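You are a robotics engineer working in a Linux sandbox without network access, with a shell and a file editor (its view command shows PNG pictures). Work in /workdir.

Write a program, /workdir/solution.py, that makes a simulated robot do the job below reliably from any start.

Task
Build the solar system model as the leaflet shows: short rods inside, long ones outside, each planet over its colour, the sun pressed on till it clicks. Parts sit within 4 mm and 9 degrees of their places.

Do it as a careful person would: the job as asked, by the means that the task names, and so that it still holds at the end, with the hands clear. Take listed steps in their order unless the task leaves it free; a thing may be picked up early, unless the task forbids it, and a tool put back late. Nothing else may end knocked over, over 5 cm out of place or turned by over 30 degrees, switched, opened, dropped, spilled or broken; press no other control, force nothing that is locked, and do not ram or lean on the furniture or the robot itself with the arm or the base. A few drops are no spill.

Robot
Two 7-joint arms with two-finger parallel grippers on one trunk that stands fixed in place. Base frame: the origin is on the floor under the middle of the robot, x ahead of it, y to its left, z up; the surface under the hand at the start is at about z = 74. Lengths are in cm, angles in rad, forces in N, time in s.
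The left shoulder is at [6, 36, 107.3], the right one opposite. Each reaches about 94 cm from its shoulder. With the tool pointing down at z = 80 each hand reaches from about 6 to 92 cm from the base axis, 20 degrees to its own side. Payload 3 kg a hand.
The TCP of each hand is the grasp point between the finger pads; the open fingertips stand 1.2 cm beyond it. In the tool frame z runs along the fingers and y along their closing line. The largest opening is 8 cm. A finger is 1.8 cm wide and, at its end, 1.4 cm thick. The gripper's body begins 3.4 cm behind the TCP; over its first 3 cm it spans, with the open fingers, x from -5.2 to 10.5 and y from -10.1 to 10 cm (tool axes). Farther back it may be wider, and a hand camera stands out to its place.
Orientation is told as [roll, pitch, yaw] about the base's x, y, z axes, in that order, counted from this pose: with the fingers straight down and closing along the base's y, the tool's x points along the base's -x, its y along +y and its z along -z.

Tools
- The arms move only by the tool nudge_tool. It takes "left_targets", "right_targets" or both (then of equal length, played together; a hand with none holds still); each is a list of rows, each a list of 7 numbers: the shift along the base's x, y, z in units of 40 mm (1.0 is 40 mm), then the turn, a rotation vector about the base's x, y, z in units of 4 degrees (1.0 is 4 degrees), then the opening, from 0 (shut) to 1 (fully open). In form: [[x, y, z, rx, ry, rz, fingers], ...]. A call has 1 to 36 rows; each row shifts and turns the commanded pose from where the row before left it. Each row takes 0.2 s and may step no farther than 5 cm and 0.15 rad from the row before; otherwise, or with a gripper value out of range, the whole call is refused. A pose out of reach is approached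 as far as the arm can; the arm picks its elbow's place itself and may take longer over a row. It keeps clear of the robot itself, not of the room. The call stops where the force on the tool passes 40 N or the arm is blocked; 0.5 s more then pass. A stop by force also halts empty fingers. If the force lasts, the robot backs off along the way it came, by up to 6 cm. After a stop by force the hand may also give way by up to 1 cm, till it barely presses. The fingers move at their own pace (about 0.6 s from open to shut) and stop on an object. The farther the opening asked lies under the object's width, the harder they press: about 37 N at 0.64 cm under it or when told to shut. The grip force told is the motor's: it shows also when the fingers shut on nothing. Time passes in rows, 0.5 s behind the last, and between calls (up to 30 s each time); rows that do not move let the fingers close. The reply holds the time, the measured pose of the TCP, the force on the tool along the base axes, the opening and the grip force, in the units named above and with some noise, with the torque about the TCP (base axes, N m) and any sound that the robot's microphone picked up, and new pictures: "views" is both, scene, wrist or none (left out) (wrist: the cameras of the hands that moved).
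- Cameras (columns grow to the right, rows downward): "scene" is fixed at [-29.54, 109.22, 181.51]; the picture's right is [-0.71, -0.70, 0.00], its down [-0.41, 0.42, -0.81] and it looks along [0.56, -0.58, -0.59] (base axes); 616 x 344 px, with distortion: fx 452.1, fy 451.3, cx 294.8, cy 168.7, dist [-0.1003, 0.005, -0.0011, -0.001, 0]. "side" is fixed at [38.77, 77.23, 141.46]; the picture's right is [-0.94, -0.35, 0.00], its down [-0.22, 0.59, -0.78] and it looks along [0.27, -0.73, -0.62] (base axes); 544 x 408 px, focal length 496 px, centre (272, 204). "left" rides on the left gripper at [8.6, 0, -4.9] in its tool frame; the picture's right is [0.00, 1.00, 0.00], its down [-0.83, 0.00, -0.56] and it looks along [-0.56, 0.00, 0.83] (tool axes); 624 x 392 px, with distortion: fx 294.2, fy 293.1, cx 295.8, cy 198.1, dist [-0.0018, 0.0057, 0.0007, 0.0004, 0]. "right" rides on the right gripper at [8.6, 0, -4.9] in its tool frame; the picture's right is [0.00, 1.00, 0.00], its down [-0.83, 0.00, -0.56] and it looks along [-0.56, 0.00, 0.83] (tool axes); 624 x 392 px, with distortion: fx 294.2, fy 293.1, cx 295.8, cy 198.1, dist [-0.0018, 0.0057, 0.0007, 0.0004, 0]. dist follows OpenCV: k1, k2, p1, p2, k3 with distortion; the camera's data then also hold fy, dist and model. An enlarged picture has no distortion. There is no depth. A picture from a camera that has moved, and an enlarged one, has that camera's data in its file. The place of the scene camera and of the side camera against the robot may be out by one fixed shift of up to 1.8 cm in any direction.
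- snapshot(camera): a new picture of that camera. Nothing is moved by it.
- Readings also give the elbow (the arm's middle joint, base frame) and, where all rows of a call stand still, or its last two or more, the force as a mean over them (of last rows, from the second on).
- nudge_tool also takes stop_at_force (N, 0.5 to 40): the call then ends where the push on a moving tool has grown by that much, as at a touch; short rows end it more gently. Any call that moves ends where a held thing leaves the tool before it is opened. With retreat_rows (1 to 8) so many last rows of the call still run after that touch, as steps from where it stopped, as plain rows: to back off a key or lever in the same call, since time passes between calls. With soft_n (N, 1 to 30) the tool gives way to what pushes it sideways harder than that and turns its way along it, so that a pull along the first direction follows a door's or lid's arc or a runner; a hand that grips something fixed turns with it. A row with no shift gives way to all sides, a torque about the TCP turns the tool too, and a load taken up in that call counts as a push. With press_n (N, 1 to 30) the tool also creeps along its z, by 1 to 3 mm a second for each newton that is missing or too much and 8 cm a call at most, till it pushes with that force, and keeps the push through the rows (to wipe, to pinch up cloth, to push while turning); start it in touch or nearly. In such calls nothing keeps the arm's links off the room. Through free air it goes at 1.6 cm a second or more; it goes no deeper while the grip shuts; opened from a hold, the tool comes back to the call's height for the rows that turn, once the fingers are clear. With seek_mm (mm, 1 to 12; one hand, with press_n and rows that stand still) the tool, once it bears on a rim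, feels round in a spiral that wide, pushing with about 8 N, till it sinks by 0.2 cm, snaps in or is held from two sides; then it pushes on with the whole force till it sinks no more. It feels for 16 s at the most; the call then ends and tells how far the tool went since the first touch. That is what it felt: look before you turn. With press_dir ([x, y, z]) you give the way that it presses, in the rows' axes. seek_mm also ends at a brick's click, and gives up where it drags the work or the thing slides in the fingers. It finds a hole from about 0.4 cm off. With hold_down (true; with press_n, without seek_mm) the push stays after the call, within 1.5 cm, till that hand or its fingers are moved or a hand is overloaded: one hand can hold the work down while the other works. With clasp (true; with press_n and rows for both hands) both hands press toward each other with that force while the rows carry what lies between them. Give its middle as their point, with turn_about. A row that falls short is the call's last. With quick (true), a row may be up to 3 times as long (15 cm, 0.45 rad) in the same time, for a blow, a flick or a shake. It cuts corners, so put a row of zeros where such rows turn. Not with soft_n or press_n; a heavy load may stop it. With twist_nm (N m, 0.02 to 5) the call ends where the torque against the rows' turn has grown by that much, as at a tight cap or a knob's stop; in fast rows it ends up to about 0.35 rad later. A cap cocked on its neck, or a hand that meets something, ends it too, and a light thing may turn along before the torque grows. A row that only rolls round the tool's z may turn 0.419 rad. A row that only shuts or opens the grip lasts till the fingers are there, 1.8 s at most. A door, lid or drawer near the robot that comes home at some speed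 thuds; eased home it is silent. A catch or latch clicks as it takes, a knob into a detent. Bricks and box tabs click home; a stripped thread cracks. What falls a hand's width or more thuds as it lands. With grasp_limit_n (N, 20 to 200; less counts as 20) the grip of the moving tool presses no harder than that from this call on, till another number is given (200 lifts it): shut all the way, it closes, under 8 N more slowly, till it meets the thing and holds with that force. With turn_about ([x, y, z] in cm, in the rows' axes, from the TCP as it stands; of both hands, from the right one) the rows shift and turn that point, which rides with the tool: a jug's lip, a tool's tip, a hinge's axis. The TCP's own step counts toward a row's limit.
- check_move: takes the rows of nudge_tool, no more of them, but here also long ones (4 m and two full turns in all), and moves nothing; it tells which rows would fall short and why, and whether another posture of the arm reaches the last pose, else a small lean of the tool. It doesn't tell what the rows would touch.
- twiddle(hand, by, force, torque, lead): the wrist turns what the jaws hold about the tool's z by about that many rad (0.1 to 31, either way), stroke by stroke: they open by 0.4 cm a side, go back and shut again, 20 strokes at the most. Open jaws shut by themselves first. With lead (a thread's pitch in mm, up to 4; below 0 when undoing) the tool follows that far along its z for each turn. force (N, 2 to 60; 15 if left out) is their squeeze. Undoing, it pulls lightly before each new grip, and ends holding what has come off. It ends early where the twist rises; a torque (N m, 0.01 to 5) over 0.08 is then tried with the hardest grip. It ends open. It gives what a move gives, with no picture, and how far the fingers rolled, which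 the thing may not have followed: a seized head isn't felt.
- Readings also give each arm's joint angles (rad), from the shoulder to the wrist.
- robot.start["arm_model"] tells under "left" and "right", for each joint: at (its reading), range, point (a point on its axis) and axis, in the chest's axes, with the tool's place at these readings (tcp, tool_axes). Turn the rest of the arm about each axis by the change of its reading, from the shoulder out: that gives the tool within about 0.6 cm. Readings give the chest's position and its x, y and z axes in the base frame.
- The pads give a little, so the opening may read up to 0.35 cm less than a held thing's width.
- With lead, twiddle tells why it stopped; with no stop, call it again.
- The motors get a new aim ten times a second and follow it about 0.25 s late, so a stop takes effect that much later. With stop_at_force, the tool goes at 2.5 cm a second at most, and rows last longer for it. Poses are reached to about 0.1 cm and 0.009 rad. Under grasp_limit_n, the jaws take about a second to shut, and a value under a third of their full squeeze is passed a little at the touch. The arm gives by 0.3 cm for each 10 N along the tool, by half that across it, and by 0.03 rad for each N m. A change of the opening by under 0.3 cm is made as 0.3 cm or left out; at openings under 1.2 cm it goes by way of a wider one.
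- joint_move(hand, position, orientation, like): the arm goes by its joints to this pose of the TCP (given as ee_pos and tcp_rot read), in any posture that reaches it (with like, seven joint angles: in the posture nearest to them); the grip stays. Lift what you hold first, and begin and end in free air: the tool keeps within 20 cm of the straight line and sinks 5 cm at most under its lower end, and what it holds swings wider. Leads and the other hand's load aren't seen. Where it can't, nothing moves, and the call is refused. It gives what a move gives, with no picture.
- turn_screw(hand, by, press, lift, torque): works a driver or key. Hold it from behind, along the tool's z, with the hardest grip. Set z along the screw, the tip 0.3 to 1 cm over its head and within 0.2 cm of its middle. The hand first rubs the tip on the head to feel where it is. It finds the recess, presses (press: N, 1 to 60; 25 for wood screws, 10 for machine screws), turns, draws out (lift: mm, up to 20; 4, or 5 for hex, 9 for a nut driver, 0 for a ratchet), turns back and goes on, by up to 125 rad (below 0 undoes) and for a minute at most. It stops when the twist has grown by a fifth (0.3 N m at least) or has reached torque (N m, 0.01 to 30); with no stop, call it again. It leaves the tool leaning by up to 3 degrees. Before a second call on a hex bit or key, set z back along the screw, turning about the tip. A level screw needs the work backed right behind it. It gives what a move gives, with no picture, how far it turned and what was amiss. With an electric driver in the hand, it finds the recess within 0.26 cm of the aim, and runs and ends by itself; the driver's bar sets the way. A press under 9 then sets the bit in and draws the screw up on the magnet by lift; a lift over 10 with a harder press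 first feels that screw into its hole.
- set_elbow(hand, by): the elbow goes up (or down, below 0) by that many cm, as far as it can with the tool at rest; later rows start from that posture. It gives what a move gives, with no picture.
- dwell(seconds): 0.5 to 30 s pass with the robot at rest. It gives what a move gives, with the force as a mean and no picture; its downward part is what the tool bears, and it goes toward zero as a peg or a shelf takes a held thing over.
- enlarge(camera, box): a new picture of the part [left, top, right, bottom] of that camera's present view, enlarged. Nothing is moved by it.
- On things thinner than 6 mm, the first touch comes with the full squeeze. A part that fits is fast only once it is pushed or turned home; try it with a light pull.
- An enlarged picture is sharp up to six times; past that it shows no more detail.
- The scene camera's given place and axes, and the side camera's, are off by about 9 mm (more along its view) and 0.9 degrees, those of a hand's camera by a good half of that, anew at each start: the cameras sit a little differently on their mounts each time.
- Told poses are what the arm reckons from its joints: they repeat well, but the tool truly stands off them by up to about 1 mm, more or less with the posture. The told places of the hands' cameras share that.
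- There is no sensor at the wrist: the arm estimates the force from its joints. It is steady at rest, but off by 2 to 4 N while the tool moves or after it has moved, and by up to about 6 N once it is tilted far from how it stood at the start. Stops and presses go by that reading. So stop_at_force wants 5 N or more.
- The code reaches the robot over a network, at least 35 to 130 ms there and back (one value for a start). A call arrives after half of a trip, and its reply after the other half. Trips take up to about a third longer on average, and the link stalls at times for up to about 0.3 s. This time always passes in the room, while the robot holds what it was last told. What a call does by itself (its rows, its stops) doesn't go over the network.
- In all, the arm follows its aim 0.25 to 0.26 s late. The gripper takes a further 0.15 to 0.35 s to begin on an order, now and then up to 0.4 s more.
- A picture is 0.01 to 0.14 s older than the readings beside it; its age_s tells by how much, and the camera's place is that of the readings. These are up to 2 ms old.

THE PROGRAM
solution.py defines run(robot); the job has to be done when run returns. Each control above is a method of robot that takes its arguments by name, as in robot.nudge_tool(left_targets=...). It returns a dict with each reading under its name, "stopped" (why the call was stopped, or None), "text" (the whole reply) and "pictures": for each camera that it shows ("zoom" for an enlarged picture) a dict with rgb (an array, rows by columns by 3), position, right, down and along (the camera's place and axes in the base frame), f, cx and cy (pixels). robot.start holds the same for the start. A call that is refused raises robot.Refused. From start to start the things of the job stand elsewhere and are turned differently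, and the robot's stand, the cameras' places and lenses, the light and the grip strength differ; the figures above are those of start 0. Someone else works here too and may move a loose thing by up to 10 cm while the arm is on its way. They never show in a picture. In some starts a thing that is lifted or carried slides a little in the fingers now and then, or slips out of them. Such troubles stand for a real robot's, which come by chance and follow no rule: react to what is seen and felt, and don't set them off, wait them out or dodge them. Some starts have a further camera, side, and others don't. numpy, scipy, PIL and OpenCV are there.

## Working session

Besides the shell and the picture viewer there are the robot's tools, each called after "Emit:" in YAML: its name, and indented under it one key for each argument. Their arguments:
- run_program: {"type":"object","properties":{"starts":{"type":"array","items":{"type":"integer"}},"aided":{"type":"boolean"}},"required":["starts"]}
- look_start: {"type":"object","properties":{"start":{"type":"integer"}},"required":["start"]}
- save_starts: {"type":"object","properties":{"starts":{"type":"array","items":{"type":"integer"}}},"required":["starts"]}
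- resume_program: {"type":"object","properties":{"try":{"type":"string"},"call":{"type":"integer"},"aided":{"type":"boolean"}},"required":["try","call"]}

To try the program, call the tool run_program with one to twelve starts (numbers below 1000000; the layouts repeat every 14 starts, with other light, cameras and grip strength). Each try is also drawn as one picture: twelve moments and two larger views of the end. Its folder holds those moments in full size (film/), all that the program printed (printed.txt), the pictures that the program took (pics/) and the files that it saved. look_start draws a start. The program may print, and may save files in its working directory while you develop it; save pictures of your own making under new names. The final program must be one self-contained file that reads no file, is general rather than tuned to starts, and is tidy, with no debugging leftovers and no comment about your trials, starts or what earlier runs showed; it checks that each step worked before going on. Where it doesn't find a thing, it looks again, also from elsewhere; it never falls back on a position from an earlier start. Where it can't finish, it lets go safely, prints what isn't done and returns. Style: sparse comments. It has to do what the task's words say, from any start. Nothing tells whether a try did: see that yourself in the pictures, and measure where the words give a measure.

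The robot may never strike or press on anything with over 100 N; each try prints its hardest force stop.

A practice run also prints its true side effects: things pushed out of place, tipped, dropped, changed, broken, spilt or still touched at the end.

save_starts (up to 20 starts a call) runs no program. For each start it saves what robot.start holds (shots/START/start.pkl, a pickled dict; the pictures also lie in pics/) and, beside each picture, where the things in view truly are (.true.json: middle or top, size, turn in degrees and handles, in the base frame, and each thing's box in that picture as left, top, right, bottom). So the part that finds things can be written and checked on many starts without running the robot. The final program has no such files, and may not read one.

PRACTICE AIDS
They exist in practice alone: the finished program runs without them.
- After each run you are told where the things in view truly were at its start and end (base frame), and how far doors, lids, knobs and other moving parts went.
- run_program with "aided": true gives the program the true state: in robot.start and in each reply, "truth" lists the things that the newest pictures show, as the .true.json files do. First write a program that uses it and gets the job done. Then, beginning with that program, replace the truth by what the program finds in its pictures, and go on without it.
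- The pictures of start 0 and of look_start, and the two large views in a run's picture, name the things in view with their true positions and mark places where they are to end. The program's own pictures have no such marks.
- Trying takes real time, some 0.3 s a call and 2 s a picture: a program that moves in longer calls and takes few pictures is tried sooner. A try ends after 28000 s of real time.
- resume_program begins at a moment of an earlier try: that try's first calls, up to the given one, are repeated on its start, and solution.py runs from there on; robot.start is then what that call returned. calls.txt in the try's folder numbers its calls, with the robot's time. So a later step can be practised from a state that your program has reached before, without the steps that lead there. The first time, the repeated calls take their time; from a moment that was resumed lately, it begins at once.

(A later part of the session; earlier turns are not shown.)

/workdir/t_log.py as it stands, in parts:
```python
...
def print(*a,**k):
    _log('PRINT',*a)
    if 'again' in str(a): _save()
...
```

Emit:
run_program:
  starts: [111,112,113,114,115,116,117,118,119,120,121,122]

```text
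start 111: the program ran to its end; ended at 919 s after 512 calls; force stops 0; side effects: none; picture: runs/041_start111/film.png
truly, at the start (base frame, cm): model base middle [79.4, -10.5, 79.2], turned -90.0 degrees; short rod middle [69.4, 28.0, 77.3], turned -90.0 degrees; grey planet middle [86.5, 8.2, 75.6], turned -112.0 degrees; short rod middle [69.4, 22.2, 77.3], turned -90.0 degrees; yellow planet middle [73.3, 18.0, 75.9], turned 89.0 degrees; short rod middle [69.4, 16.4, 77.3], turned -90.0 degrees; blue and green planet middle [56.9, 6.9, 75.5], turned 43.0 degrees; short rod middle [69.4, 10.6, 77.3], turned -90.0 degrees; red planet middle [78.3, 21.8, 75.7], turned -99.0 degrees; long rod middle [69.4, -31.0, 79.1], turned -90.0 degrees; striped brown planet middle [75.2, -32.4, 77.1], turned 168.0 degrees; long rod middle [69.4, -36.8, 79.1], turned -90.0 degrees; ringed planet middle [60.7, -51.4, 76.0], turned -104.0 degrees; long rod middle [69.4, -42.6, 79.1], turned -90.0 degrees; teal planet middle [86.4, -31.5, 76.4], turned -90.0 degrees; long rod middle [69.4, -48.4, 79.1], turned -90.0 degrees
truly, at the end (base frame, cm): model base middle [79.4, -10.5, 79.2], turned -90.0 degrees; short rod middle [78.7, -2.9, 79.1], turned -72.0 degrees; grey planet middle [74.2, -10.5, 81.6], turned -89.0 degrees; short rod middle [74.2, -10.5, 79.1], turned -128.0 degrees; yellow planet middle [84.1, -14.8, 81.6], turned 134.0 degrees; short rod middle [74.1, -17.5, 79.1], turned -30.0 degrees; blue and green planet middle [78.7, -2.9, 81.6], turned 56.0 degrees; short rod middle [84.1, -14.8, 79.1], turned -100.0 degrees; red planet middle [74.1, -17.5, 81.6], turned -115.0 degrees; long rod middle [85.7, 1.7, 80.9], turned 3.0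 degrees; striped brown planet middle [89.3, -8.7, 85.9], turned 153.0 degrees; long rod middle [89.3, -8.7, 80.9], turned -23.0 degrees; ringed planet middle [69.9, -4.4, 85.3], turned 52.0 degrees; long rod middle [82.6, -22.6, 80.9], turned -56.0 degrees; teal planet middle [82.6, -22.5, 85.2], turned -67.0 degrees; long rod middle [69.8, -4.4, 80.9], turned -78.0 degrees
the model is built

start 112: the program ran to its end; ended at 931 s after 550 calls; force stops 0; side effects: none; picture: runs/041_start112/film.png
truly, at the start (base frame, cm): model base middle [78.5, 6.0, 79.2], turned -90.0 degrees; short rod middle [68.5, 44.5, 77.3], turned -90.0 degrees; grey planet middle [85.5, 25.4, 75.6], turned -20.0 degrees; short rod middle [68.5, 38.7, 77.3], turned -90.0 degrees; yellow planet middle [72.8, 25.4, 75.9], turned 97.0 degrees; short rod middle [68.5, 32.9, 77.3], turned -90.0 degrees; blue and green planet middle [76.6, 42.5, 76.1], turned 91.0 degrees; short rod middle [68.5, 27.1, 77.3], turned -90.0 degrees; red planet middle [56.2, 35.1, 75.1], turned 43.0 degrees; long rod middle [68.5, -14.5, 79.1], turned -90.0 degrees; striped brown planet middle [59.3, -26.7, 76.5], turned -116.0 degrees; long rod middle [68.5, -20.3, 79.1], turned -90.0 degrees; ringed planet middle [84.3, -33.5, 76.5], turned 36.0 degrees; long rod middle [68.5, -26.1, 79.1], turned -90.0 degrees; teal planet middle [85.5, -15.0, 76.4], turned -90.0 degrees; long rod middle [68.5, -31.9, 79.1], turned -90.0 degrees
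truly, at the end (base frame, cm): model base middle [78.5, 6.0, 79.2], turned -90.0 degrees; short rod middle [73.3, 6.0, 79.1], turned -166.0 degrees; grey planet middle [73.4, 6.1, 81.6], turned -70.0 degrees; short rod middle [77.8, 13.6, 79.1], turned -30.0 degrees; yellow planet middle [83.2, 1.8, 81.6], turned 104.0 degrees; short rod middle [73.2, -0.9, 79.1], turned -128.0 degrees; blue and green planet middle [77.9, 13.6, 81.6], turned 143.0 degrees; short rod middle [83.2, 1.7, 79.1], turned -36.0 degrees; red planet middle [73.2, -0.9, 81.6], turned 65.0 degrees; long rod middle [84.8, 18.2, 80.9], turned -48.0 degrees; striped brown planet middle [88.3, 7.8, 85.9], turned -130.0 degrees; long rod middle [88.4, 7.8, 80.9], turned -70.0 degrees; ringed planet middle [69.0, 12.1, 85.3], turned 36.0 degrees; long rod middle [81.7, -6.0, 80.9], turned -45.0 degrees; teal planet middle [81.8, -6.1, 85.2], turned -75.0 degrees; long rod middle [69.0, 12.1, 80.9], turned -68.0 degrees
Mercury has turned in the fingers; trying again
the model is built

start 113: the program ran to its end; ended at 885 s after 524 calls; force stops 0; side effects: none; picture: runs/041_start113/film.png
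truly, at the start (base frame, cm): model base middle [78.5, 6.0, 79.2], turned -90.0 degrees; short rod middle [68.5, 44.5, 77.3], turned -90.0 degrees; grey planet middle [72.2, 39.8, 75.6], turned -142.0 degrees; short rod middle [68.5, 38.7, 77.3], turned -90.0 degrees; yellow planet middle [86.3, 33.4, 75.9], turned -53.0 degrees; short rod middle [68.5, 32.9, 77.3], turned -90.0 degrees; blue and green planet middle [58.0, 23.7, 75.5], turned 164.0 degrees; short rod middle [68.5, 27.1, 77.3], turned -90.0 degrees; red planet middle [59.5, 32.9, 75.1], turned -64.0 degrees; long rod middle [68.5, -14.5, 79.1], turned -90.0 degrees; striped brown planet middle [73.7, -17.5, 77.1], turned -122.0 degrees; long rod middle [68.5, -20.3, 79.1], turned -90.0 degrees; ringed planet middle [85.7, -32.6, 76.5], turned 63.0 degrees; long rod middle [68.5, -26.1, 79.1], turned -90.0 degrees; teal planet middle [85.5, -15.0, 76.4], turned -90.0 degrees; long rod middle [68.5, -31.9, 79.1], turned -90.0 degrees
truly, at the end (base frame, cm): model base middle [78.5, 6.1, 79.2], turned -90.0 degrees; grey planet middle [73.3, 6.1, 81.6], turned -179.0 degrees; yellow planet middle [83.3, 1.7, 81.6], turned -60.0 degrees; blue and green planet middle [77.9, 13.6, 81.6], turned -167.0 degrees; red planet middle [73.2, -0.9, 81.6], turned -38.0 degrees; long rod middle [84.8, 18.2, 80.9], turned -45.0 degrees; striped brown planet middle [88.4, 7.7, 85.9], turned -122.0 degrees; long rod middle [88.4, 7.8, 80.9], turned -83.0 degrees; ringed planet middle [69.0, 12.1, 85.3], turned 55.0 degrees; long rod middle [81.8, -6.0, 80.9], turned -45.0 degrees; teal planet middle [81.8, -6.0, 85.2], turned -75.0 degrees; long rod middle [69.0, 12.1, 80.9], turned -67.0 degrees; dark blue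 planet middle [84.8, 18.2, 85.1], turned -63.0 degrees; orange sun middle [78.5, 6.1, 84.7], turned -45.0 degrees
the model is built

start 114: the program ran to its end; ended at 1296 s after 664 calls; force stops 0; side effects: none; picture: runs/041_start114/film.png
truly, at the start (base frame, cm): model base middle [78.5, -9.0, 79.2], turned -90.0 degrees; short rod middle [68.5, 29.5, 77.3], turned -90.0 degrees; grey planet middle [73.5, 16.1, 75.6], turned -94.0 degrees; short rod middle [68.5, 23.7, 77.3], turned -90.0 degrees; yellow planet middle [59.0, 6.9, 75.3], turned -67.0 degrees; short rod middle [68.5, 17.9, 77.3], turned -90.0 degrees; blue and green planet middle [73.3, 10.0, 76.1], turned 107.0 degrees; short rod middle [68.5, 12.1, 77.3], turned -90.0 degrees; red planet middle [76.3, 21.3, 75.7], turned 126.0 degrees; long rod middle [68.5, -29.5, 79.1], turned -90.0 degrees; striped brown planet middle [73.3, -32.9, 77.1], turned -10.0 degrees; long rod middle [68.5, -35.3, 79.1], turned -90.0 degrees; ringed planet middle [82.3, -47.8, 76.5], turned 84.0 degrees; long rod middle [68.5, -41.1, 79.1], turned -90.0 degrees; teal planet middle [85.5, -30.0, 76.4], turned -90.0 degrees; long rod middle [68.5, -46.9, 79.1], turned -90.0 degrees
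truly, at the end (base frame, cm): model base middle [78.5, -9.0, 79.2], turned -90.0 degrees; short rod middle [73.3, -9.0, 79.1], turned -154.0 degrees; grey planet middle [73.3, -9.0, 81.6], turned 161.0 degrees; short rod middle [77.9, -1.4, 79.1], turned 0.0 degrees; yellow planet middle [83.3, -13.3, 81.6], turned -127.0 degrees; blue and green planet middle [77.9, -1.4, 81.6], turned 83.0 degrees; short rod middle [83.2, -13.3, 79.1], turned -110.0 degrees; red planet middle [73.1, -16.0, 81.6], turned 67.0 degrees; long rod middle [84.8, 3.2, 80.9], turned 3.0 degrees; striped brown planet middle [88.5, -7.2, 85.9], turned -81.0 degrees; long rod middle [88.5, -7.2, 80.9], turned -33.0 degrees; ringed planet middle [69.0, -2.9, 85.3], turned 83.0 degrees; long rod middle [81.8, -21.0, 80.9], turned -55.0 degrees; teal planet middle [81.8, -21.1, 85.2], turned -68.0 degrees; long rod middle [69.0, -2.9, 80.9], turned -75.0 degrees; dark blue planet middle [84.8, 3.2, 85.1], turned 128.0 degrees
the sun slipped from the fingers; trying again
Jupiter slipped from the fingers; trying again
Jupiter is not where it was; trying again
the model is built

start 115: the program ran to its end; ended at 1026 s after 570 calls; force stops 0; side effects: none; picture: runs/041_start115/film.png
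truly, at the start (base frame, cm): model base middle [78.5, 1.0, 79.2], turned -90.0 degrees; short rod middle [68.5, 39.5, 77.3], turned -90.0 degrees; grey planet middle [62.8, 20.5, 75.6], turned 14.0 degrees; short rod middle [68.5, 33.7, 77.3], turned -90.0 degrees; yellow planet middle [82.4, 20.8, 75.9], turned 32.0 degrees; short rod middle [68.5, 27.9, 77.3], turned -90.0 degrees; blue and green planet middle [73.6, 28.9, 76.1], turned -114.0 degrees; short rod middle [68.5, 22.1, 77.3], turned -90.0 degrees; red planet middle [84.2, 32.4, 75.7], turned 100.0 degrees; long rod middle [68.5, -19.5, 79.1], turned -90.0 degrees; striped brown planet middle [79.6, -18.8, 77.1], turned -84.0 degrees; long rod middle [68.5, -25.3, 79.1], turned -90.0 degrees; ringed planet middle [85.6, -43.4, 75.9], turned -113.0 degrees; long rod middle [68.5, -31.1, 79.1], turned -90.0 degrees; teal planet middle [86.3, -25.4, 76.4], turned -67.0 degrees; long rod middle [68.5, -36.9, 79.1], turned -90.0 degrees
truly, at the end (base frame, cm): model base middle [78.5, 1.0, 79.2], turned -90.0 degrees; short rod middle [73.3, 1.0, 79.1], turned -158.0 degrees; grey planet middle [73.3, 1.0, 81.6], turned 15.0 degrees; short rod middle [77.8, 8.6, 79.1], turned -15.0 degrees; yellow planet middle [83.2, -3.3, 81.6], turned 123.0 degrees; short rod middle [73.1, -6.0, 79.1], turned -115.0 degrees; blue and green planet middle [77.8, 8.6, 81.6], turned -71.0 degrees; short rod middle [83.2, -3.3, 79.1], turned -29.0 degrees; red planet middle [73.1, -6.0, 81.6], turned -29.0 degrees; long rod middle [84.8, 13.2, 80.9], turned -53.0 degrees; striped brown planet middle [88.7, 2.9, 85.9], turned -158.0 degrees; long rod middle [88.6, 2.8, 80.9], turned -82.0 degrees; ringed planet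 middle [69.0, 7.1, 85.3], turned -65.0 degrees; long rod middle [81.7, -11.0, 80.9], turned -48.0 degrees; teal planet middle [81.8, -11.1, 85.2], turned -37.0 degrees; long rod middle [68.9, 7.1, 80.9], turned -67.0 degrees
Mercury has turned in the fingers; trying again
Mars slipped from the fingers; trying again
the fingers do not get down to Saturn; trying again
the model is built

start 116: the program ran to its end; ended at 1026 s after 596 calls; force stops 0; side effects: none; picture: runs/041_start116/film.png
truly, at the start (base frame, cm): model base middle [78.5, 11.0, 79.2], turned -90.0 degrees; short rod middle [68.5, 49.5, 77.3], turned -90.0 degrees; grey planet middle [85.7, 48.3, 75.6], turned -149.0 degrees; short rod middle [68.5, 43.7, 77.3], turned -90.0 degrees; yellow planet middle [72.8, 44.8, 75.9], turned 65.0 degrees; short rod middle [68.5, 37.9, 77.3], turned -90.0 degrees; blue and green planet middle [59.4, 44.2, 75.5], turned 54.0 degrees; short rod middle [68.5, 32.1, 77.3], turned -90.0 degrees; red planet middle [78.7, 47.1, 75.7], turned 76.0 degrees; long rod middle [68.5, -9.5, 79.1], turned -90.0 degrees; striped brown planet middle [59.1, -23.4, 76.5], turned -63.0 degrees; long rod middle [68.5, -15.3, 79.1], turned -90.0 degrees; ringed planet middle [74.3, -32.8, 75.9], turned -147.0 degrees; long rod middle [68.5, -21.1, 79.1], turned -90.0 degrees; teal planet middle [84.7, -8.1, 76.4], turned -45.0 degrees; long rod middle [68.5, -26.9, 79.1], turned -90.0 degrees
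truly, at the end (base frame, cm): model base middle [78.5, 11.0, 79.2], turned -90.0 degrees; grey planet middle [73.3, 11.0, 81.6], turned -179.0 degrees; yellow planet middle [83.2, 6.7, 81.6], turned 43.0 degrees; blue and green planet middle [77.9, 18.6, 81.6], turned 155.0 degrees; red planet middle [73.1, 4.0, 81.6], turned 92.0 degrees; long rod middle [84.8, 23.2, 80.9], turned -64.0 degrees; striped brown planet middle [88.5, 12.7, 85.9], turned -65.0 degrees; long rod middle [88.5, 12.8, 80.9], turned -93.0 degrees; ringed planet middle [68.9, 17.1, 85.3], turned -94.0 degrees; long rod middle [81.7, -1.1, 80.9], turned -42.0 degrees; teal planet middle [81.8, -1.0, 85.2], turned -45.0 degrees; long rod middle [69.0, 17.1, 80.9], turned -120.0 degrees; dark blue planet middle [84.9, 23.2, 85.1], turned -142.0 degrees; orange sun middle [78.5, 11.0, 84.7], turned 59.0 degrees
a short rod slipped from the fingers; trying again
Earth is not where it was; trying again
Earth slipped from the fingers; trying again
the model is built

start 117: the program ran to its end; ended at 1036 s after 577 calls; force stops 0; side effects: none; picture: runs/041_start117/film.png
truly, at the start (base frame, cm): model base middle [78.5, 1.0, 79.2], turned -90.0 degrees; short rod middle [68.5, 39.5, 77.3], turned -90.0 degrees; grey planet middle [57.9, 30.7, 75.0], turned 91.0 degrees; short rod middle [68.5, 33.7, 77.3], turned -90.0 degrees; yellow planet middle [56.6, 23.4, 75.3], turned -143.0 degrees; short rod middle [68.5, 27.9, 77.3], turned -90.0 degrees; blue and green planet middle [63.5, 20.4, 76.1], turned 101.0 degrees; short rod middle [68.5, 22.1, 77.3], turned -90.0 degrees; red planet middle [74.6, 36.4, 75.7], turned 11.0 degrees; long rod middle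 [68.5, -19.5, 79.1], turned -90.0 degrees; striped brown planet middle [55.0, -27.7, 76.5], turned -108.0 degrees; long rod middle [68.5, -25.3, 79.1], turned -90.0 degrees; ringed planet middle [83.8, -46.6, 75.9], turned -14.0 degrees; long rod middle [68.5, -31.1, 79.1], turned -90.0 degrees; teal planet middle [85.5, -20.0, 76.4], turned -90.0 degrees; long rod middle [68.5, -36.9, 79.1], turned -90.0 degrees
truly, at the end (base frame, cm): model base middle [78.5, 1.0, 79.2], turned -90.0 degrees; short rod middle [73.3, 1.0, 79.1], turned -150.0 degrees; grey planet middle [73.3, 1.0, 81.6], turned 65.0 degrees; short rod middle [77.9, 8.6, 79.1], turned -15.0 degrees; yellow planet middle [83.3, -3.3, 81.6], turned -53.0 degrees; short rod middle [73.1, -6.0, 79.1], turned -142.0 degrees; blue and green planet middle [77.9, 8.6, 81.6], turned 117.0 degrees; short rod middle [83.2, -3.3, 79.1], turned -29.0 degrees; red planet middle [73.1, -6.0, 81.6], turned -43.0 degrees; long rod middle [84.8, 13.2, 80.9], turned -48.0 degrees; striped brown planet middle [88.5, 2.8, 85.9], turned -3.0 degrees; long rod middle [88.4, 2.8, 80.9], turned -82.0 degrees; ringed planet middle [69.0, 7.1, 85.3], turned -14.0 degrees; long rod middle [81.8, -11.0, 80.9], turned -48.0 degrees; teal planet middle [81.8, -11.0, 85.2], turned -75.0 degrees; long rod middle [69.0, 7.1, 80.9], turned -67.0 degrees
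Mars is not where it was; trying again
the model is built

start 118: the program ran to its end; ended at 1015 s after 552 calls; force stops 1, the hardest at 40 N; side effects: none; picture: runs/041_start118/film.png
truly, at the start (base frame, cm): model base middle [78.5, -4.0, 79.2], turned -90.0 degrees; short rod middle [68.5, 34.5, 77.3], turned -90.0 degrees; grey planet middle [74.5, 33.2, 75.6], turned 84.0 degrees; short rod middle [68.5, 28.7, 77.3], turned -90.0 degrees; yellow planet middle [74.0, 25.5, 75.9], turned 34.0 degrees; short rod middle [68.5, 22.9, 77.3], turned -90.0 degrees; blue and green planet middle [58.4, 23.3, 75.5], turned 171.0 degrees; short rod middle [68.5, 17.1, 77.3], turned -90.0 degrees; red planet middle [83.8, 26.0, 75.7], turned 116.0 degrees; long rod middle [68.5, -24.5, 79.1], turned -90.0 degrees; striped brown planet middle [54.3, -26.0, 76.5], turned -177.0 degrees; long rod middle [68.5, -30.3, 79.1], turned -90.0 degrees; ringed planet middle [79.2, -44.2, 76.5], turned 165.0 degrees; long rod middle [68.5, -36.1, 79.1], turned -90.0 degrees; teal planet middle [85.5, -25.0, 76.4], turned -90.0 degrees; long rod middle [68.5, -41.9, 79.1], turned -90.0 degrees
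truly, at the end (base frame, cm): model base middle [78.5, -3.9, 79.2], turned -90.0 degrees; short rod middle [73.3, -4.0, 79.1], turned -150.0 degrees; grey planet middle [73.3, -4.0, 81.6], turned 47.0 degrees; short rod middle [77.9, 3.6, 79.1], turned -15.0 degrees; yellow planet middle [83.2, -8.3, 81.6], turned -41.0 degrees; short rod middle [73.2, -10.9, 79.1], turned -135.0 degrees; blue and green planet middle [77.9, 3.6, 81.6], turned -136.0 degrees; short rod middle [83.2, -8.3, 79.1], turned -90.0 degrees; red planet middle [73.2, -10.9, 81.6], turned 123.0 degrees; long rod middle [84.8, 8.2, 80.9], turned -112.0 degrees; striped brown planet middle [88.5, -2.2, 85.9], turned 127.0 degrees; long rod middle [88.5, -2.2, 80.9], turned 23.0 degrees; ringed planet middle [69.0, 2.2, 85.3], turned -179.0 degrees; long rod middle [81.8, -16.0, 80.9], turned -56.0 degrees; teal planet middle [81.8, -16.0, 85.2], turned -67.0 degrees; long rod middle [69.0, 2.1, 80.9], turned -78.0 degrees
Jupiter is not where it was; trying again
the model is built

start 119: the program ran to its end; ended at 1005 s after 544 calls; force stops 0; side effects: none; picture: runs/041_start119/film.png
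truly, at the start (base frame, cm): model base middle [78.5, 1.0, 79.2], turned -90.0 degrees; short rod middle [68.5, 39.5, 77.3], turned -90.0 degrees; grey planet middle [76.2, 34.5, 75.6], turned 51.0 degrees; short rod middle [68.5, 33.7, 77.3], turned -90.0 degrees; yellow planet middle [72.6, 19.2, 75.9], turned 70.0 degrees; short rod middle [68.5, 27.9, 77.3], turned -90.0 degrees; blue and green planet middle [81.9, 32.3, 76.1], turned -111.0 degrees; short rod middle [68.5, 22.1, 77.3], turned -90.0 degrees; red planet middle [58.3, 34.9, 75.1], turned 152.0 degrees; long rod middle [68.5, -19.5, 79.1], turned -90.0 degrees; striped brown planet middle [73.6, -19.2, 77.1], turned -157.0 degrees; long rod middle [68.5, -25.3, 79.1], turned -90.0 degrees; ringed planet middle [62.9, -39.3, 76.5], turned 150.0 degrees; long rod middle [68.5, -31.1, 79.1], turned -90.0 degrees; teal planet middle [85.5, -20.0, 76.4], turned -90.0 degrees; long rod middle [68.5, -36.9, 79.1], turned -90.0 degrees
truly, at the end (base frame, cm): model base middle [78.5, 1.0, 79.2], turned -90.0 degrees; short rod middle [73.3, 1.0, 79.1], turned -162.0 degrees; grey planet middle [73.3, 0.9, 81.6], turned 27.0 degrees; short rod middle [77.8, 8.6, 79.1], turned -15.0 degrees; yellow planet middle [83.2, -3.3, 81.6], turned 148.0 degrees; short rod middle [73.2, -6.0, 79.1], turned -142.0 degrees; blue and green planet middle [77.8, 8.5, 81.6], turned -142.0 degrees; short rod middle [83.2, -3.3, 79.1], turned -23.0 degrees; red planet middle [73.2, -6.0, 81.6], turned -107.0 degrees; long rod middle [84.8, 13.2, 80.9], turned -45.0 degrees; striped brown planet middle [88.5, 2.8, 85.9], turned -142.0 degrees; long rod middle [88.4, 2.8, 80.9], turned -82.0 degrees; ringed planet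 middle [69.0, 7.0, 85.3], turned 83.0 degrees; long rod middle [81.7, -11.1, 80.9], turned -55.0 degrees; teal planet middle [81.8, -11.1, 85.2], turned -75.0 degrees; long rod middle [69.0, 7.1, 80.9], turned -80.0 degrees
the model is built

start 120: the program ran to its end; ended at 987 s after 568 calls; force stops 0; side effects: none; picture: runs/041_start120/film.png
truly, at the start (base frame, cm): model base middle [78.5, -4.0, 79.2], turned -90.0 degrees; short rod middle [68.5, 34.5, 77.3], turned -90.0 degrees; grey planet middle [59.5, 25.5, 75.0], turned -71.0 degrees; short rod middle [68.5, 28.7, 77.3], turned -90.0 degrees; yellow planet middle [76.1, 31.9, 75.9], turned -96.0 degrees; short rod middle [68.5, 22.9, 77.3], turned -90.0 degrees; blue and green planet middle [63.1, 31.5, 76.1], turned -85.0 degrees; short rod middle [68.5, 17.1, 77.3], turned -90.0 degrees; red planet middle [58.9, 15.5, 75.1], turned -163.0 degrees; long rod middle [68.5, -24.5, 79.1], turned -90.0 degrees; striped brown planet middle [77.0, -25.0, 77.1], turned -90.0 degrees; long rod middle [68.5, -30.3, 79.1], turned -90.0 degrees; ringed planet middle [72.3, -48.4, 75.9], turned 16.0 degrees; long rod middle [68.5, -36.1, 79.1], turned -90.0 degrees; teal planet middle [85.5, -25.0, 76.4], turned -90.0 degrees; long rod middle [68.5, -41.9, 79.1], turned -90.0 degrees
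truly, at the end (base frame, cm): model base middle [78.5, -4.0, 79.2], turned -90.0 degrees; short rod middle [73.3, -4.0, 79.1], turned -150.0 degrees; grey planet middle [73.3, -4.0, 81.6], turned -102.0 degrees; short rod middle [77.8, 3.6, 79.1], turned -15.0 degrees; yellow planet middle [83.2, -8.3, 81.6], turned -170.0 degrees; short rod middle [73.2, -11.0, 79.1], turned -150.0 degrees; blue and green planet middle [77.9, 3.6, 81.6], turned -18.0 degrees; short rod middle [83.2, -8.3, 79.1], turned -90.0 degrees; red planet middle [73.2, -11.0, 81.6], turned -163.0 degrees; long rod middle [84.9, 8.2, 80.9], turned -112.0 degrees; striped brown planet middle [88.5, -2.1, 85.9], turned -134.0 degrees; long rod middle [88.5, -2.2, 80.9], turned 22.0 degrees; ringed planet middle [68.9, 2.1, 85.3], turned 70.0 degrees; long rod middle [81.7, -16.0, 80.9], turned -53.0 degrees; teal planet middle [81.8, -16.0, 85.2], turned -67.0 degrees; long rod middle [69.0, 2.1, 80.9], turned -78.0 degrees
the model is built

start 121: the program ran to its end; ended at 870 s after 512 calls; force stops 0; side effects: none; picture: runs/041_start121/film.png
truly, at the start (base frame, cm): model base middle [78.5, -9.0, 79.2], turned -90.0 degrees; short rod middle [68.5, 29.5, 77.3], turned -90.0 degrees; grey planet middle [63.7, 10.0, 75.6], turned -90.0 degrees; short rod middle [68.5, 23.7, 77.3], turned -90.0 degrees; yellow planet middle [64.4, 22.7, 75.9], turned 155.0 degrees; short rod middle [68.5, 17.9, 77.3], turned -90.0 degrees; blue and green planet middle [58.6, 19.1, 75.5], turned -172.0 degrees; short rod middle [68.5, 12.1, 77.3], turned -90.0 degrees; red planet middle [74.2, 19.8, 75.7], turned 28.0 degrees; long rod middle [68.5, -29.5, 79.1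], turned -90.0 degrees; striped brown planet middle [76.4, -35.4, 77.1], turned -126.0 degrees; long rod middle [68.5, -35.3, 79.1], turned -90.0 degrees; ringed planet middle [59.5, -49.1, 75.9], turned 138.0 degrees; long rod middle [68.5, -41.1, 79.1], turned -90.0 degrees; teal planet middle [85.5, -30.0, 76.4], turned -90.0 degrees; long rod middle [68.5, -46.9, 79.1], turned -90.0 degrees
truly, at the end (base frame, cm): model base middle [78.5, -9.0, 79.2], turned -90.0 degrees; short rod middle [73.3, -9.0, 79.1], turned -160.0 degrees; grey planet middle [73.3, -9.0, 81.6], turned -90.0 degrees; short rod middle [77.9, -1.4, 79.1], turned 1.0 degrees; yellow planet middle [83.2, -13.3, 81.6], turned -147.0 degrees; short rod middle [73.2, -15.9, 79.1], turned -45.0 degrees; blue and green planet middle [77.9, -1.4, 81.6], turned 173.0 degrees; short rod middle [83.3, -13.3, 79.1], turned -100.0 degrees; red planet middle [73.1, -15.9, 81.6], turned -16.0 degrees; long rod middle [84.9, 3.2, 80.9], turned 7.0 degrees; striped brown planet middle [88.4, -7.1, 85.9], turned -66.0 degrees; long rod middle [88.5, -7.2, 80.9], turned 1.0 degrees; ringed planet middle [68.9, -2.9, 85.3], turned 143.0 degrees; long rod middle [81.8, -21.0, 80.9], turned -56.0 degrees; teal planet middle [81.7, -21.0, 85.2], turned -68.0 degrees; long rod middle [69.0, -2.9, 80.9], turned -82.0 degrees
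Venus is not where it was; trying again
the model is built

start 122: the program ran to its end; ended at 952 s after 564 calls; force stops 0; side effects: none; picture: runs/041_start122/film.png
truly, at the start (base frame, cm): model base middle [78.5, 11.0, 79.2], turned -90.0 degrees; short rod middle [68.5, 49.5, 77.3], turned -90.0 degrees; grey planet middle [59.3, 29.0, 75.0], turned 177.0 degrees; short rod middle [68.5, 43.7, 77.3], turned -90.0 degrees; yellow planet middle [57.4, 40.4, 75.3], turned 23.0 degrees; short rod middle [68.5, 37.9, 77.3], turned -90.0 degrees; blue and green planet middle [73.3, 42.6, 76.1], turned 179.0 degrees; short rod middle [68.5, 32.1, 77.3], turned -90.0 degrees; red planet middle [62.7, 41.6, 75.7], turned 173.0 degrees; long rod middle [68.5, -9.5, 79.1], turned -90.0 degrees; striped brown planet middle [62.9, -23.1, 77.1], turned -35.0 degrees; long rod middle [68.5, -15.3, 79.1], turned -90.0 degrees; ringed planet middle [76.6, -37.3, 75.9], turned 77.0 degrees; long rod middle [68.5, -21.1, 79.1], turned -90.0 degrees; teal planet middle [84.5, -12.0, 76.4], turned 87.0 degrees; long rod middle [68.5, -26.9, 79.1], turned -90.0 degrees
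truly, at the end (base frame, cm): model base middle [78.5, 11.0, 79.2], turned -90.0 degrees; short rod middle [73.3, 11.1, 79.1], turned -158.0 degrees; grey planet middle [73.3, 11.1, 81.6], turned 140.0 degrees; short rod middle [77.9, 18.6, 79.1], turned -30.0 degrees; yellow planet middle [83.2, 6.7, 81.6], turned 105.0 degrees; short rod middle [73.2, 4.1, 79.1], turned -112.0 degrees; blue and green planet middle [77.9, 18.6, 81.6], turned -149.0 degrees; short rod middle [83.3, 6.7, 79.1], turned -44.0 degrees; red planet middle [73.1, 4.1, 81.6], turned -164.0 degrees; long rod middle [84.8, 23.2, 80.9], turned -63.0 degrees; striped brown planet middle [88.6, 12.7, 85.9], turned -35.0 degrees; long rod middle [88.5, 12.8, 80.9], turned -57.0 degrees; ringed planet middle [69.0, 17.1, 85.3], turned 106.0 degrees; long rod middle [81.7, -1.0, 80.9], turned -89.0 degrees; teal planet middle [81.7, -1.1, 85.2], turned 94.0 degrees; long rod middle [69.0, 17.1, 80.9], turned -52.0 degrees
Earth is not where it was; trying again
the model is built
```

```bash
cd /workdir && cp solution.py solution_041.py && ls runs/041_start118 runs/041_start118/film | head -40; grep -n -i "force\|stop" runs/041_start118/calls.txt | grep -v "stop_at_force" | head; head -c 600 runs/041_start118/calls.txt; cat runs/041_start118/printed.txt; python3 -c "
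from PIL import Image
im=Image.open('runs/041_start111/film.png'); print(im.size)"
```

```text
runs/041_start118:
calls.txt
film
film.png
pics
printed.txt
solution.py

runs/041_start118/film:
00_0s.png
01_46s.png
02_74s.png
03_117s.png
04_166s.png
05_236s.png
06_295s.png
07_414s.png
08_590s.png
09_784s.png
10_873s.png
11_1015s.png
1 4.6 s joint_move
2 9.3 s joint_move
3 11.6 s nudge_tool
4 11.7 s snapshot
5 13.9 s nudge_tool
6 14.1 s snapshot
7 16.5 s nudge_tool
8 16.6 s snapshot
9 18.9 s nudge_tool
10 19.0 s snapshot
11 21.2 s nudge_tool
12 21.4 s snapshot
13 27.3 s nudge_tool
14 29.9 s nudge_tool
15 30.0 s snapshot
16 32.3 s nudge_tool
17 32.4 s snapshot
18 34.8 s nudge_tool
19 35.0 s snapshot
20 37.2 s nudge_tool
21 37.3 s snapshot
22 39.5 s nudge_tool
23 39.7 s snapshot
24 45.6 s nudge_tool
25 56.5 s check_move
26 59.4 s nudge_tool
27 59.5 s enlarge
28 59.6 s check_move
29 61.1 s nudge_tool
30 61.2 s enlarge
31 61.4Jupiter is not where it was; trying again
the model is built
(1280, 1000)
```

```bash
cd /workdir && python3 -c "
from PIL import Image
W=Image.new('RGB',(640*3,380*4))
for k,s in enumerate(range(111,123)):
    im=Image.open(f'runs/041_start{s}/film.png'); w,h=im.size
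    W.paste(im.crop((640,h-440,1280,h-60)),(640*(k%3),380*(k//3)))
W.save('/tmp/m.png')"; grep -v "nudge_tool$\|snapshot$\|enlarge$\|check_move$" runs/041_start118/calls.txt | head
```

```text
1 4.6 s joint_move
2 9.3 s joint_move
```

View /workdir/runs/041_start118/film.png

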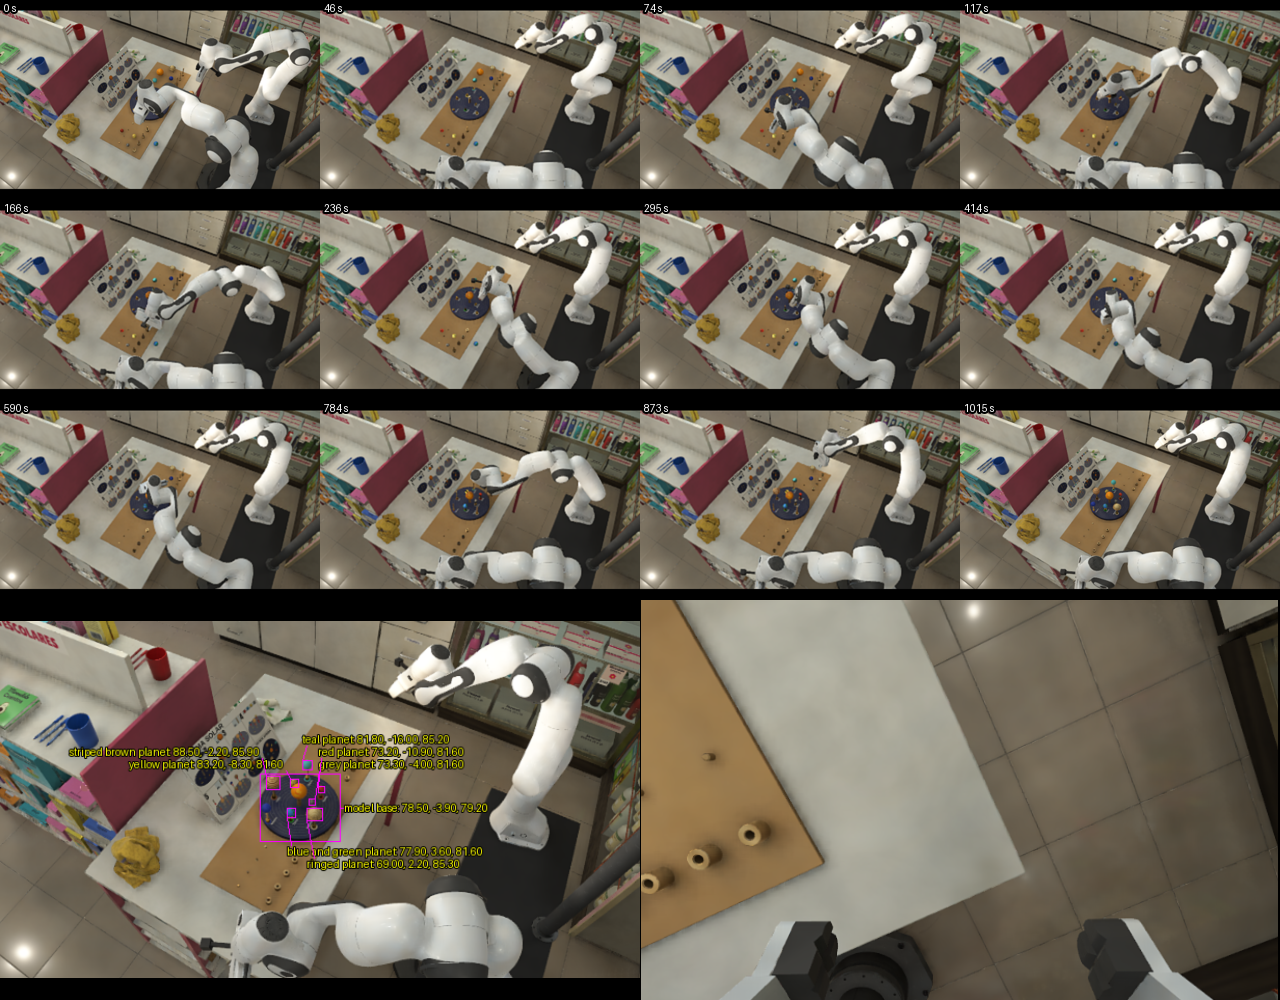

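```bash
cd /workdir && ls runs/041_start118/pics | tail -30 | tr '\n' ' '; python3 - <<'E'
from PIL import Image, ImageDraw
import glob,re
W=Image.new('RGB',(500*4,392*3))
for k,s in enumerate(range(111,123)):
    F=sorted(glob.glob(f'runs/041_start{s}/pics/*.png')+glob.glob(f'runs/041_start{s}/pics/*.jpg'),key=lambda f:int(re.findall(r'(\d+)_[^/]*$',f)[0]))
    wide=[f for f in F if 'zoom' not in f]
    # the overhead one: the wide picture before the last long series of enlarged ones
    idx=[i for i,f in enumerate(F) if 'zoom' not in f and i+1<len(F) and 'zoom' in F[i+1]]
    f=F[idx[-1]]
    for i in reversed(idx):
        if all('zoom' in g for g in F[i+1:i+4]) and len(F)-i>7: f=F[i]; break
    im=Image.open(f).convert('RGB').crop((50,0,550,392)); ImageDraw.Draw(im).text((3,3),f'{s} {f.split("/")[-1]} of {F[-1].split("/")[-1]}',fill=(255,0,255))
    W.paste(im,(500*(k%4),392*(k//4)))
W.save('/tmp/m.png')
E
```

```text
571_zoom.json 571_zoom.png 581_zoom.json 581_zoom.png 582_right.json 582_right.png 588_zoom.json 588_zoom.png 591_right.json 591_right.png 592_zoom.json 592_zoom.png 593_zoom.json 593_zoom.png 594_right.json 594_right.png 595_zoom.json 595_zoom.png 596_zoom.json 596_zoom.png 597_zoom.json 597_zoom.png 598_zoom.json 598_zoom.png 599_zoom.json 599_zoom.png 600_zoom.json 600_zoom.png 601_zoom.json 601_zoom.png 
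```

View /tmp/m.png

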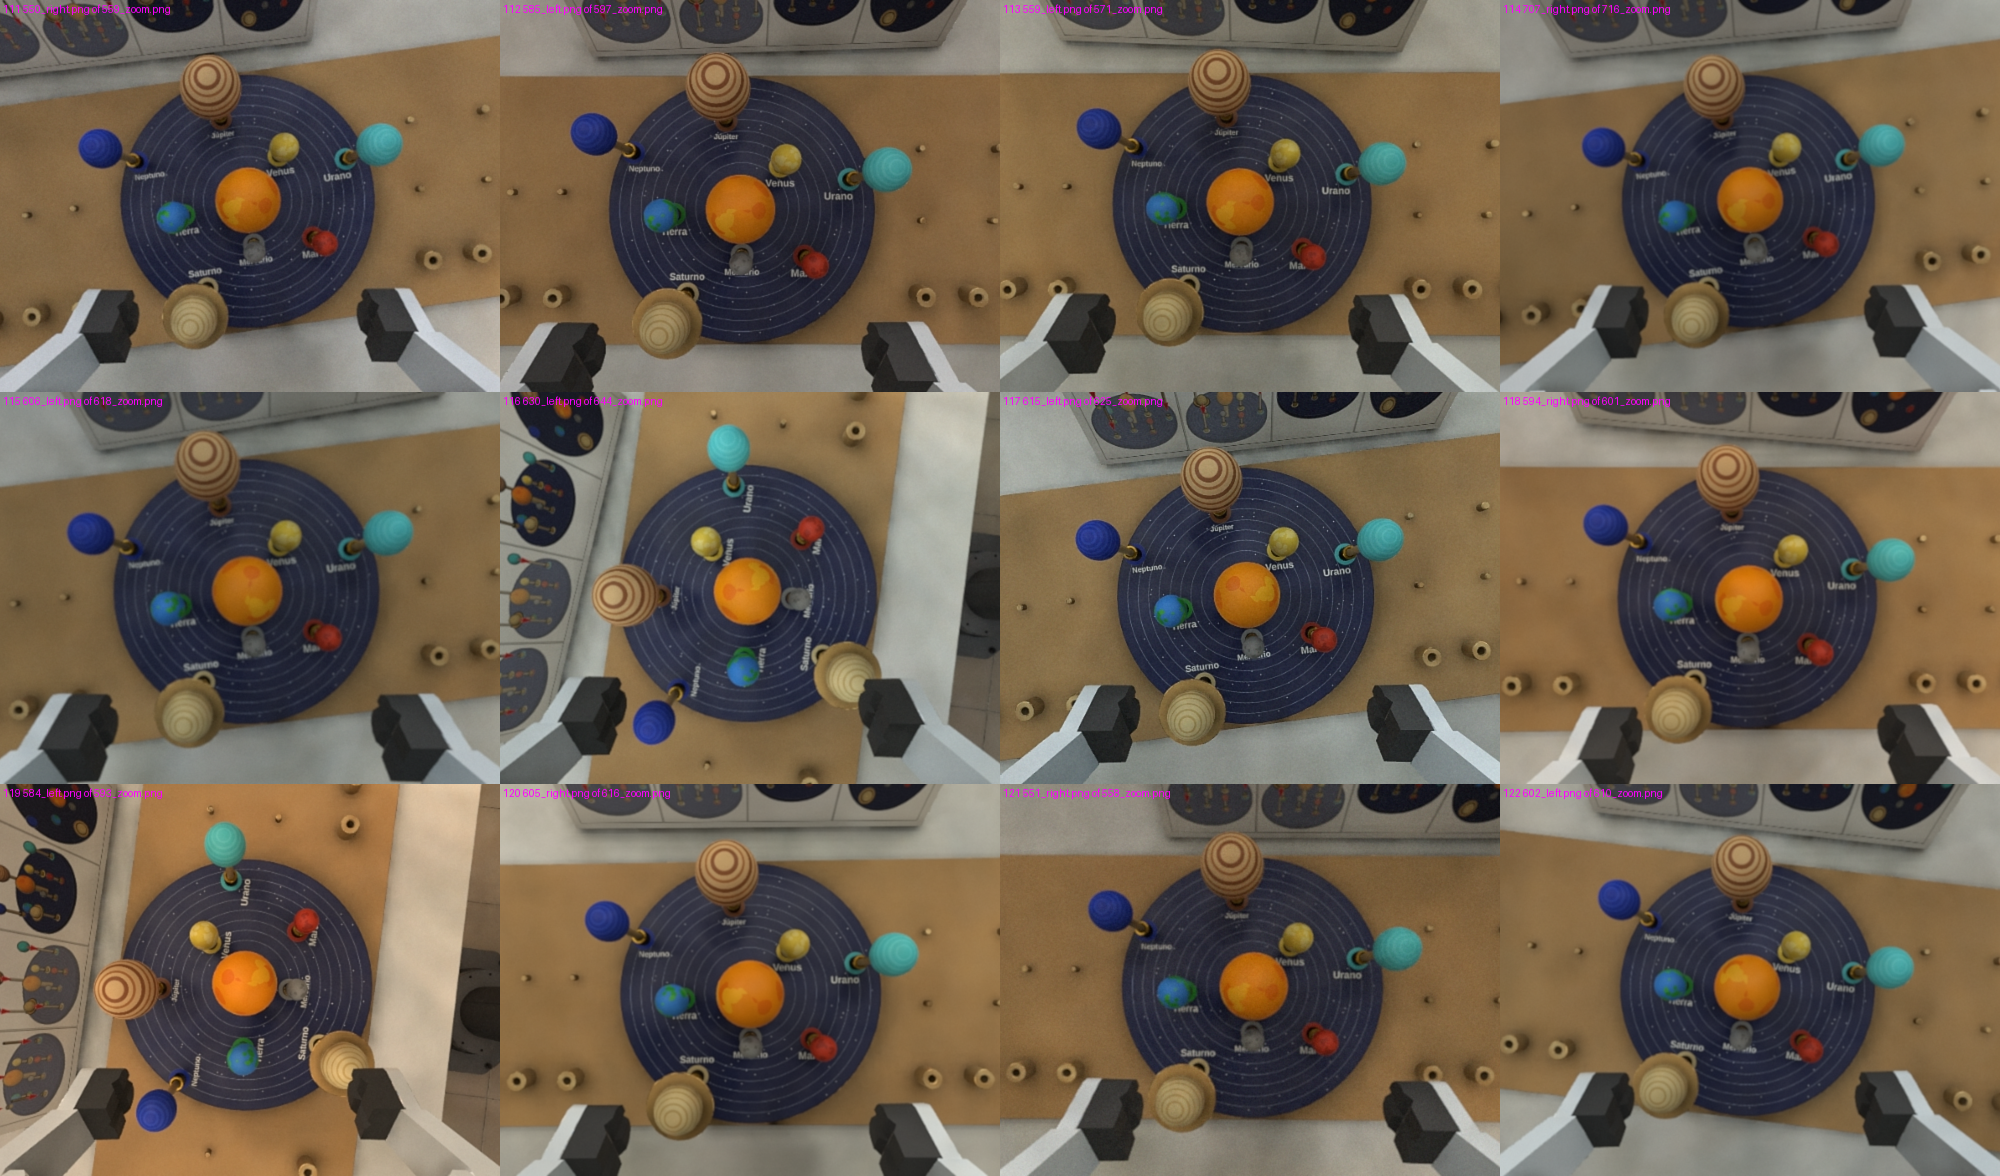

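```bash
cd /workdir && cmp solution.py solution_041.py && echo identical && python3 -m py_compile solution.py && echo compiles && wc -l solution.py && grep -nE "open\(|pickle|np\.load|imread|imwrite|\.save\(|truth|^import|^from" solution.py; echo ---; grep -nE "#" solution.py | head -60
```

```text
identical
compiles
2170 solution.py
2:from collections import Counter
3:from contextlib import suppress
4:from dataclasses import dataclass, field, replace
6:import cv2
7:import numpy as np
8:from scipy.optimize import least_squares
9:from scipy.spatial import KDTree
10:from scipy.spatial.transform import Rotation
1933:                    self.reopen(socket)
2011:            self.reopen(plan.part.spot)
2071:    def reopen(self, goal):
2112:                self.reopen(goal)
---
16:# The kit, in cm. Heights on the base count from its printed plate.
23:# How far a rod can lean in its socket, in rad.
29:# The middle of the grooves in the finger pads, in the tool frame.
31:# How much wider than a part the fingers open to take it and to let it go.
33:# How far off a thing is out of a hand's way.
125:# ---------------------------------------------------------------- the gripper's shape
154:# ---------------------------------------------------------------- one arm
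221:        # An upright upper arm lets the shoulder wind up, a straight wrist the forearm.
293:            # The arm stops a little off its aim, at random; a lasting offset means that the aim is elsewhere.
338:# ---------------------------------------------------------------- pictures
407:# ---------------------------------------------------------------- fitting shapes to edges
435:# The outlines take one pose or an array of them.
546:# ---------------------------------------------------------------- the camera's mount, from the finger pads
574:# ---------------------------------------------------------------- the base: x, y, z of its plate, and its turn
642:# ---------------------------------------------------------------- the parts and the table
863:# ---------------------------------------------------------------- finding things on the table
959:    # The mouth itself looks like a rod's top.
1003:    # The strip of mat along the base's wall looks like a rod, too.
1030:# ---------------------------------------------------------------- measuring one thing from near by
1193:        # A shadow can feign a slope.
1199:# ---------------------------------------------------------------- choosing a hand and how it leans
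1204:# The cost of a move from which no next one is in sight.
1392:            # A rod that cannot be raised from where it lies is laid down where it can.
1425:# ---------------------------------------------------------------- the job
1434:    # ---- moving about
1455:        # A long twist is safest with the fingers straight down, where the wrist is well bent.
1519:    # ---- mapping the table
1584:                # A ball may stand on a peg that does not show.
1670:    # ---- measuring
1685:                # Seen end-on, a rod's top hardly shows against its holder.
1730:            # A slanting rod is looked at again in the fingers.
1785:        # A hole that shows nowhere lies under a finger: the ball is set down and taken crosswise.
1832:            # How far the rod leans is told against the base's print in the same view.
1837:    # ---- handling
1847:            # A ball that is to be turned is held near the fingertips, which would else meet the ground first.
1930:                    # A ball that jams can draw the rod out.
1977:            # The rod springs back a little, so each further try goes a little farther.
1984:    # ---- the steps
```

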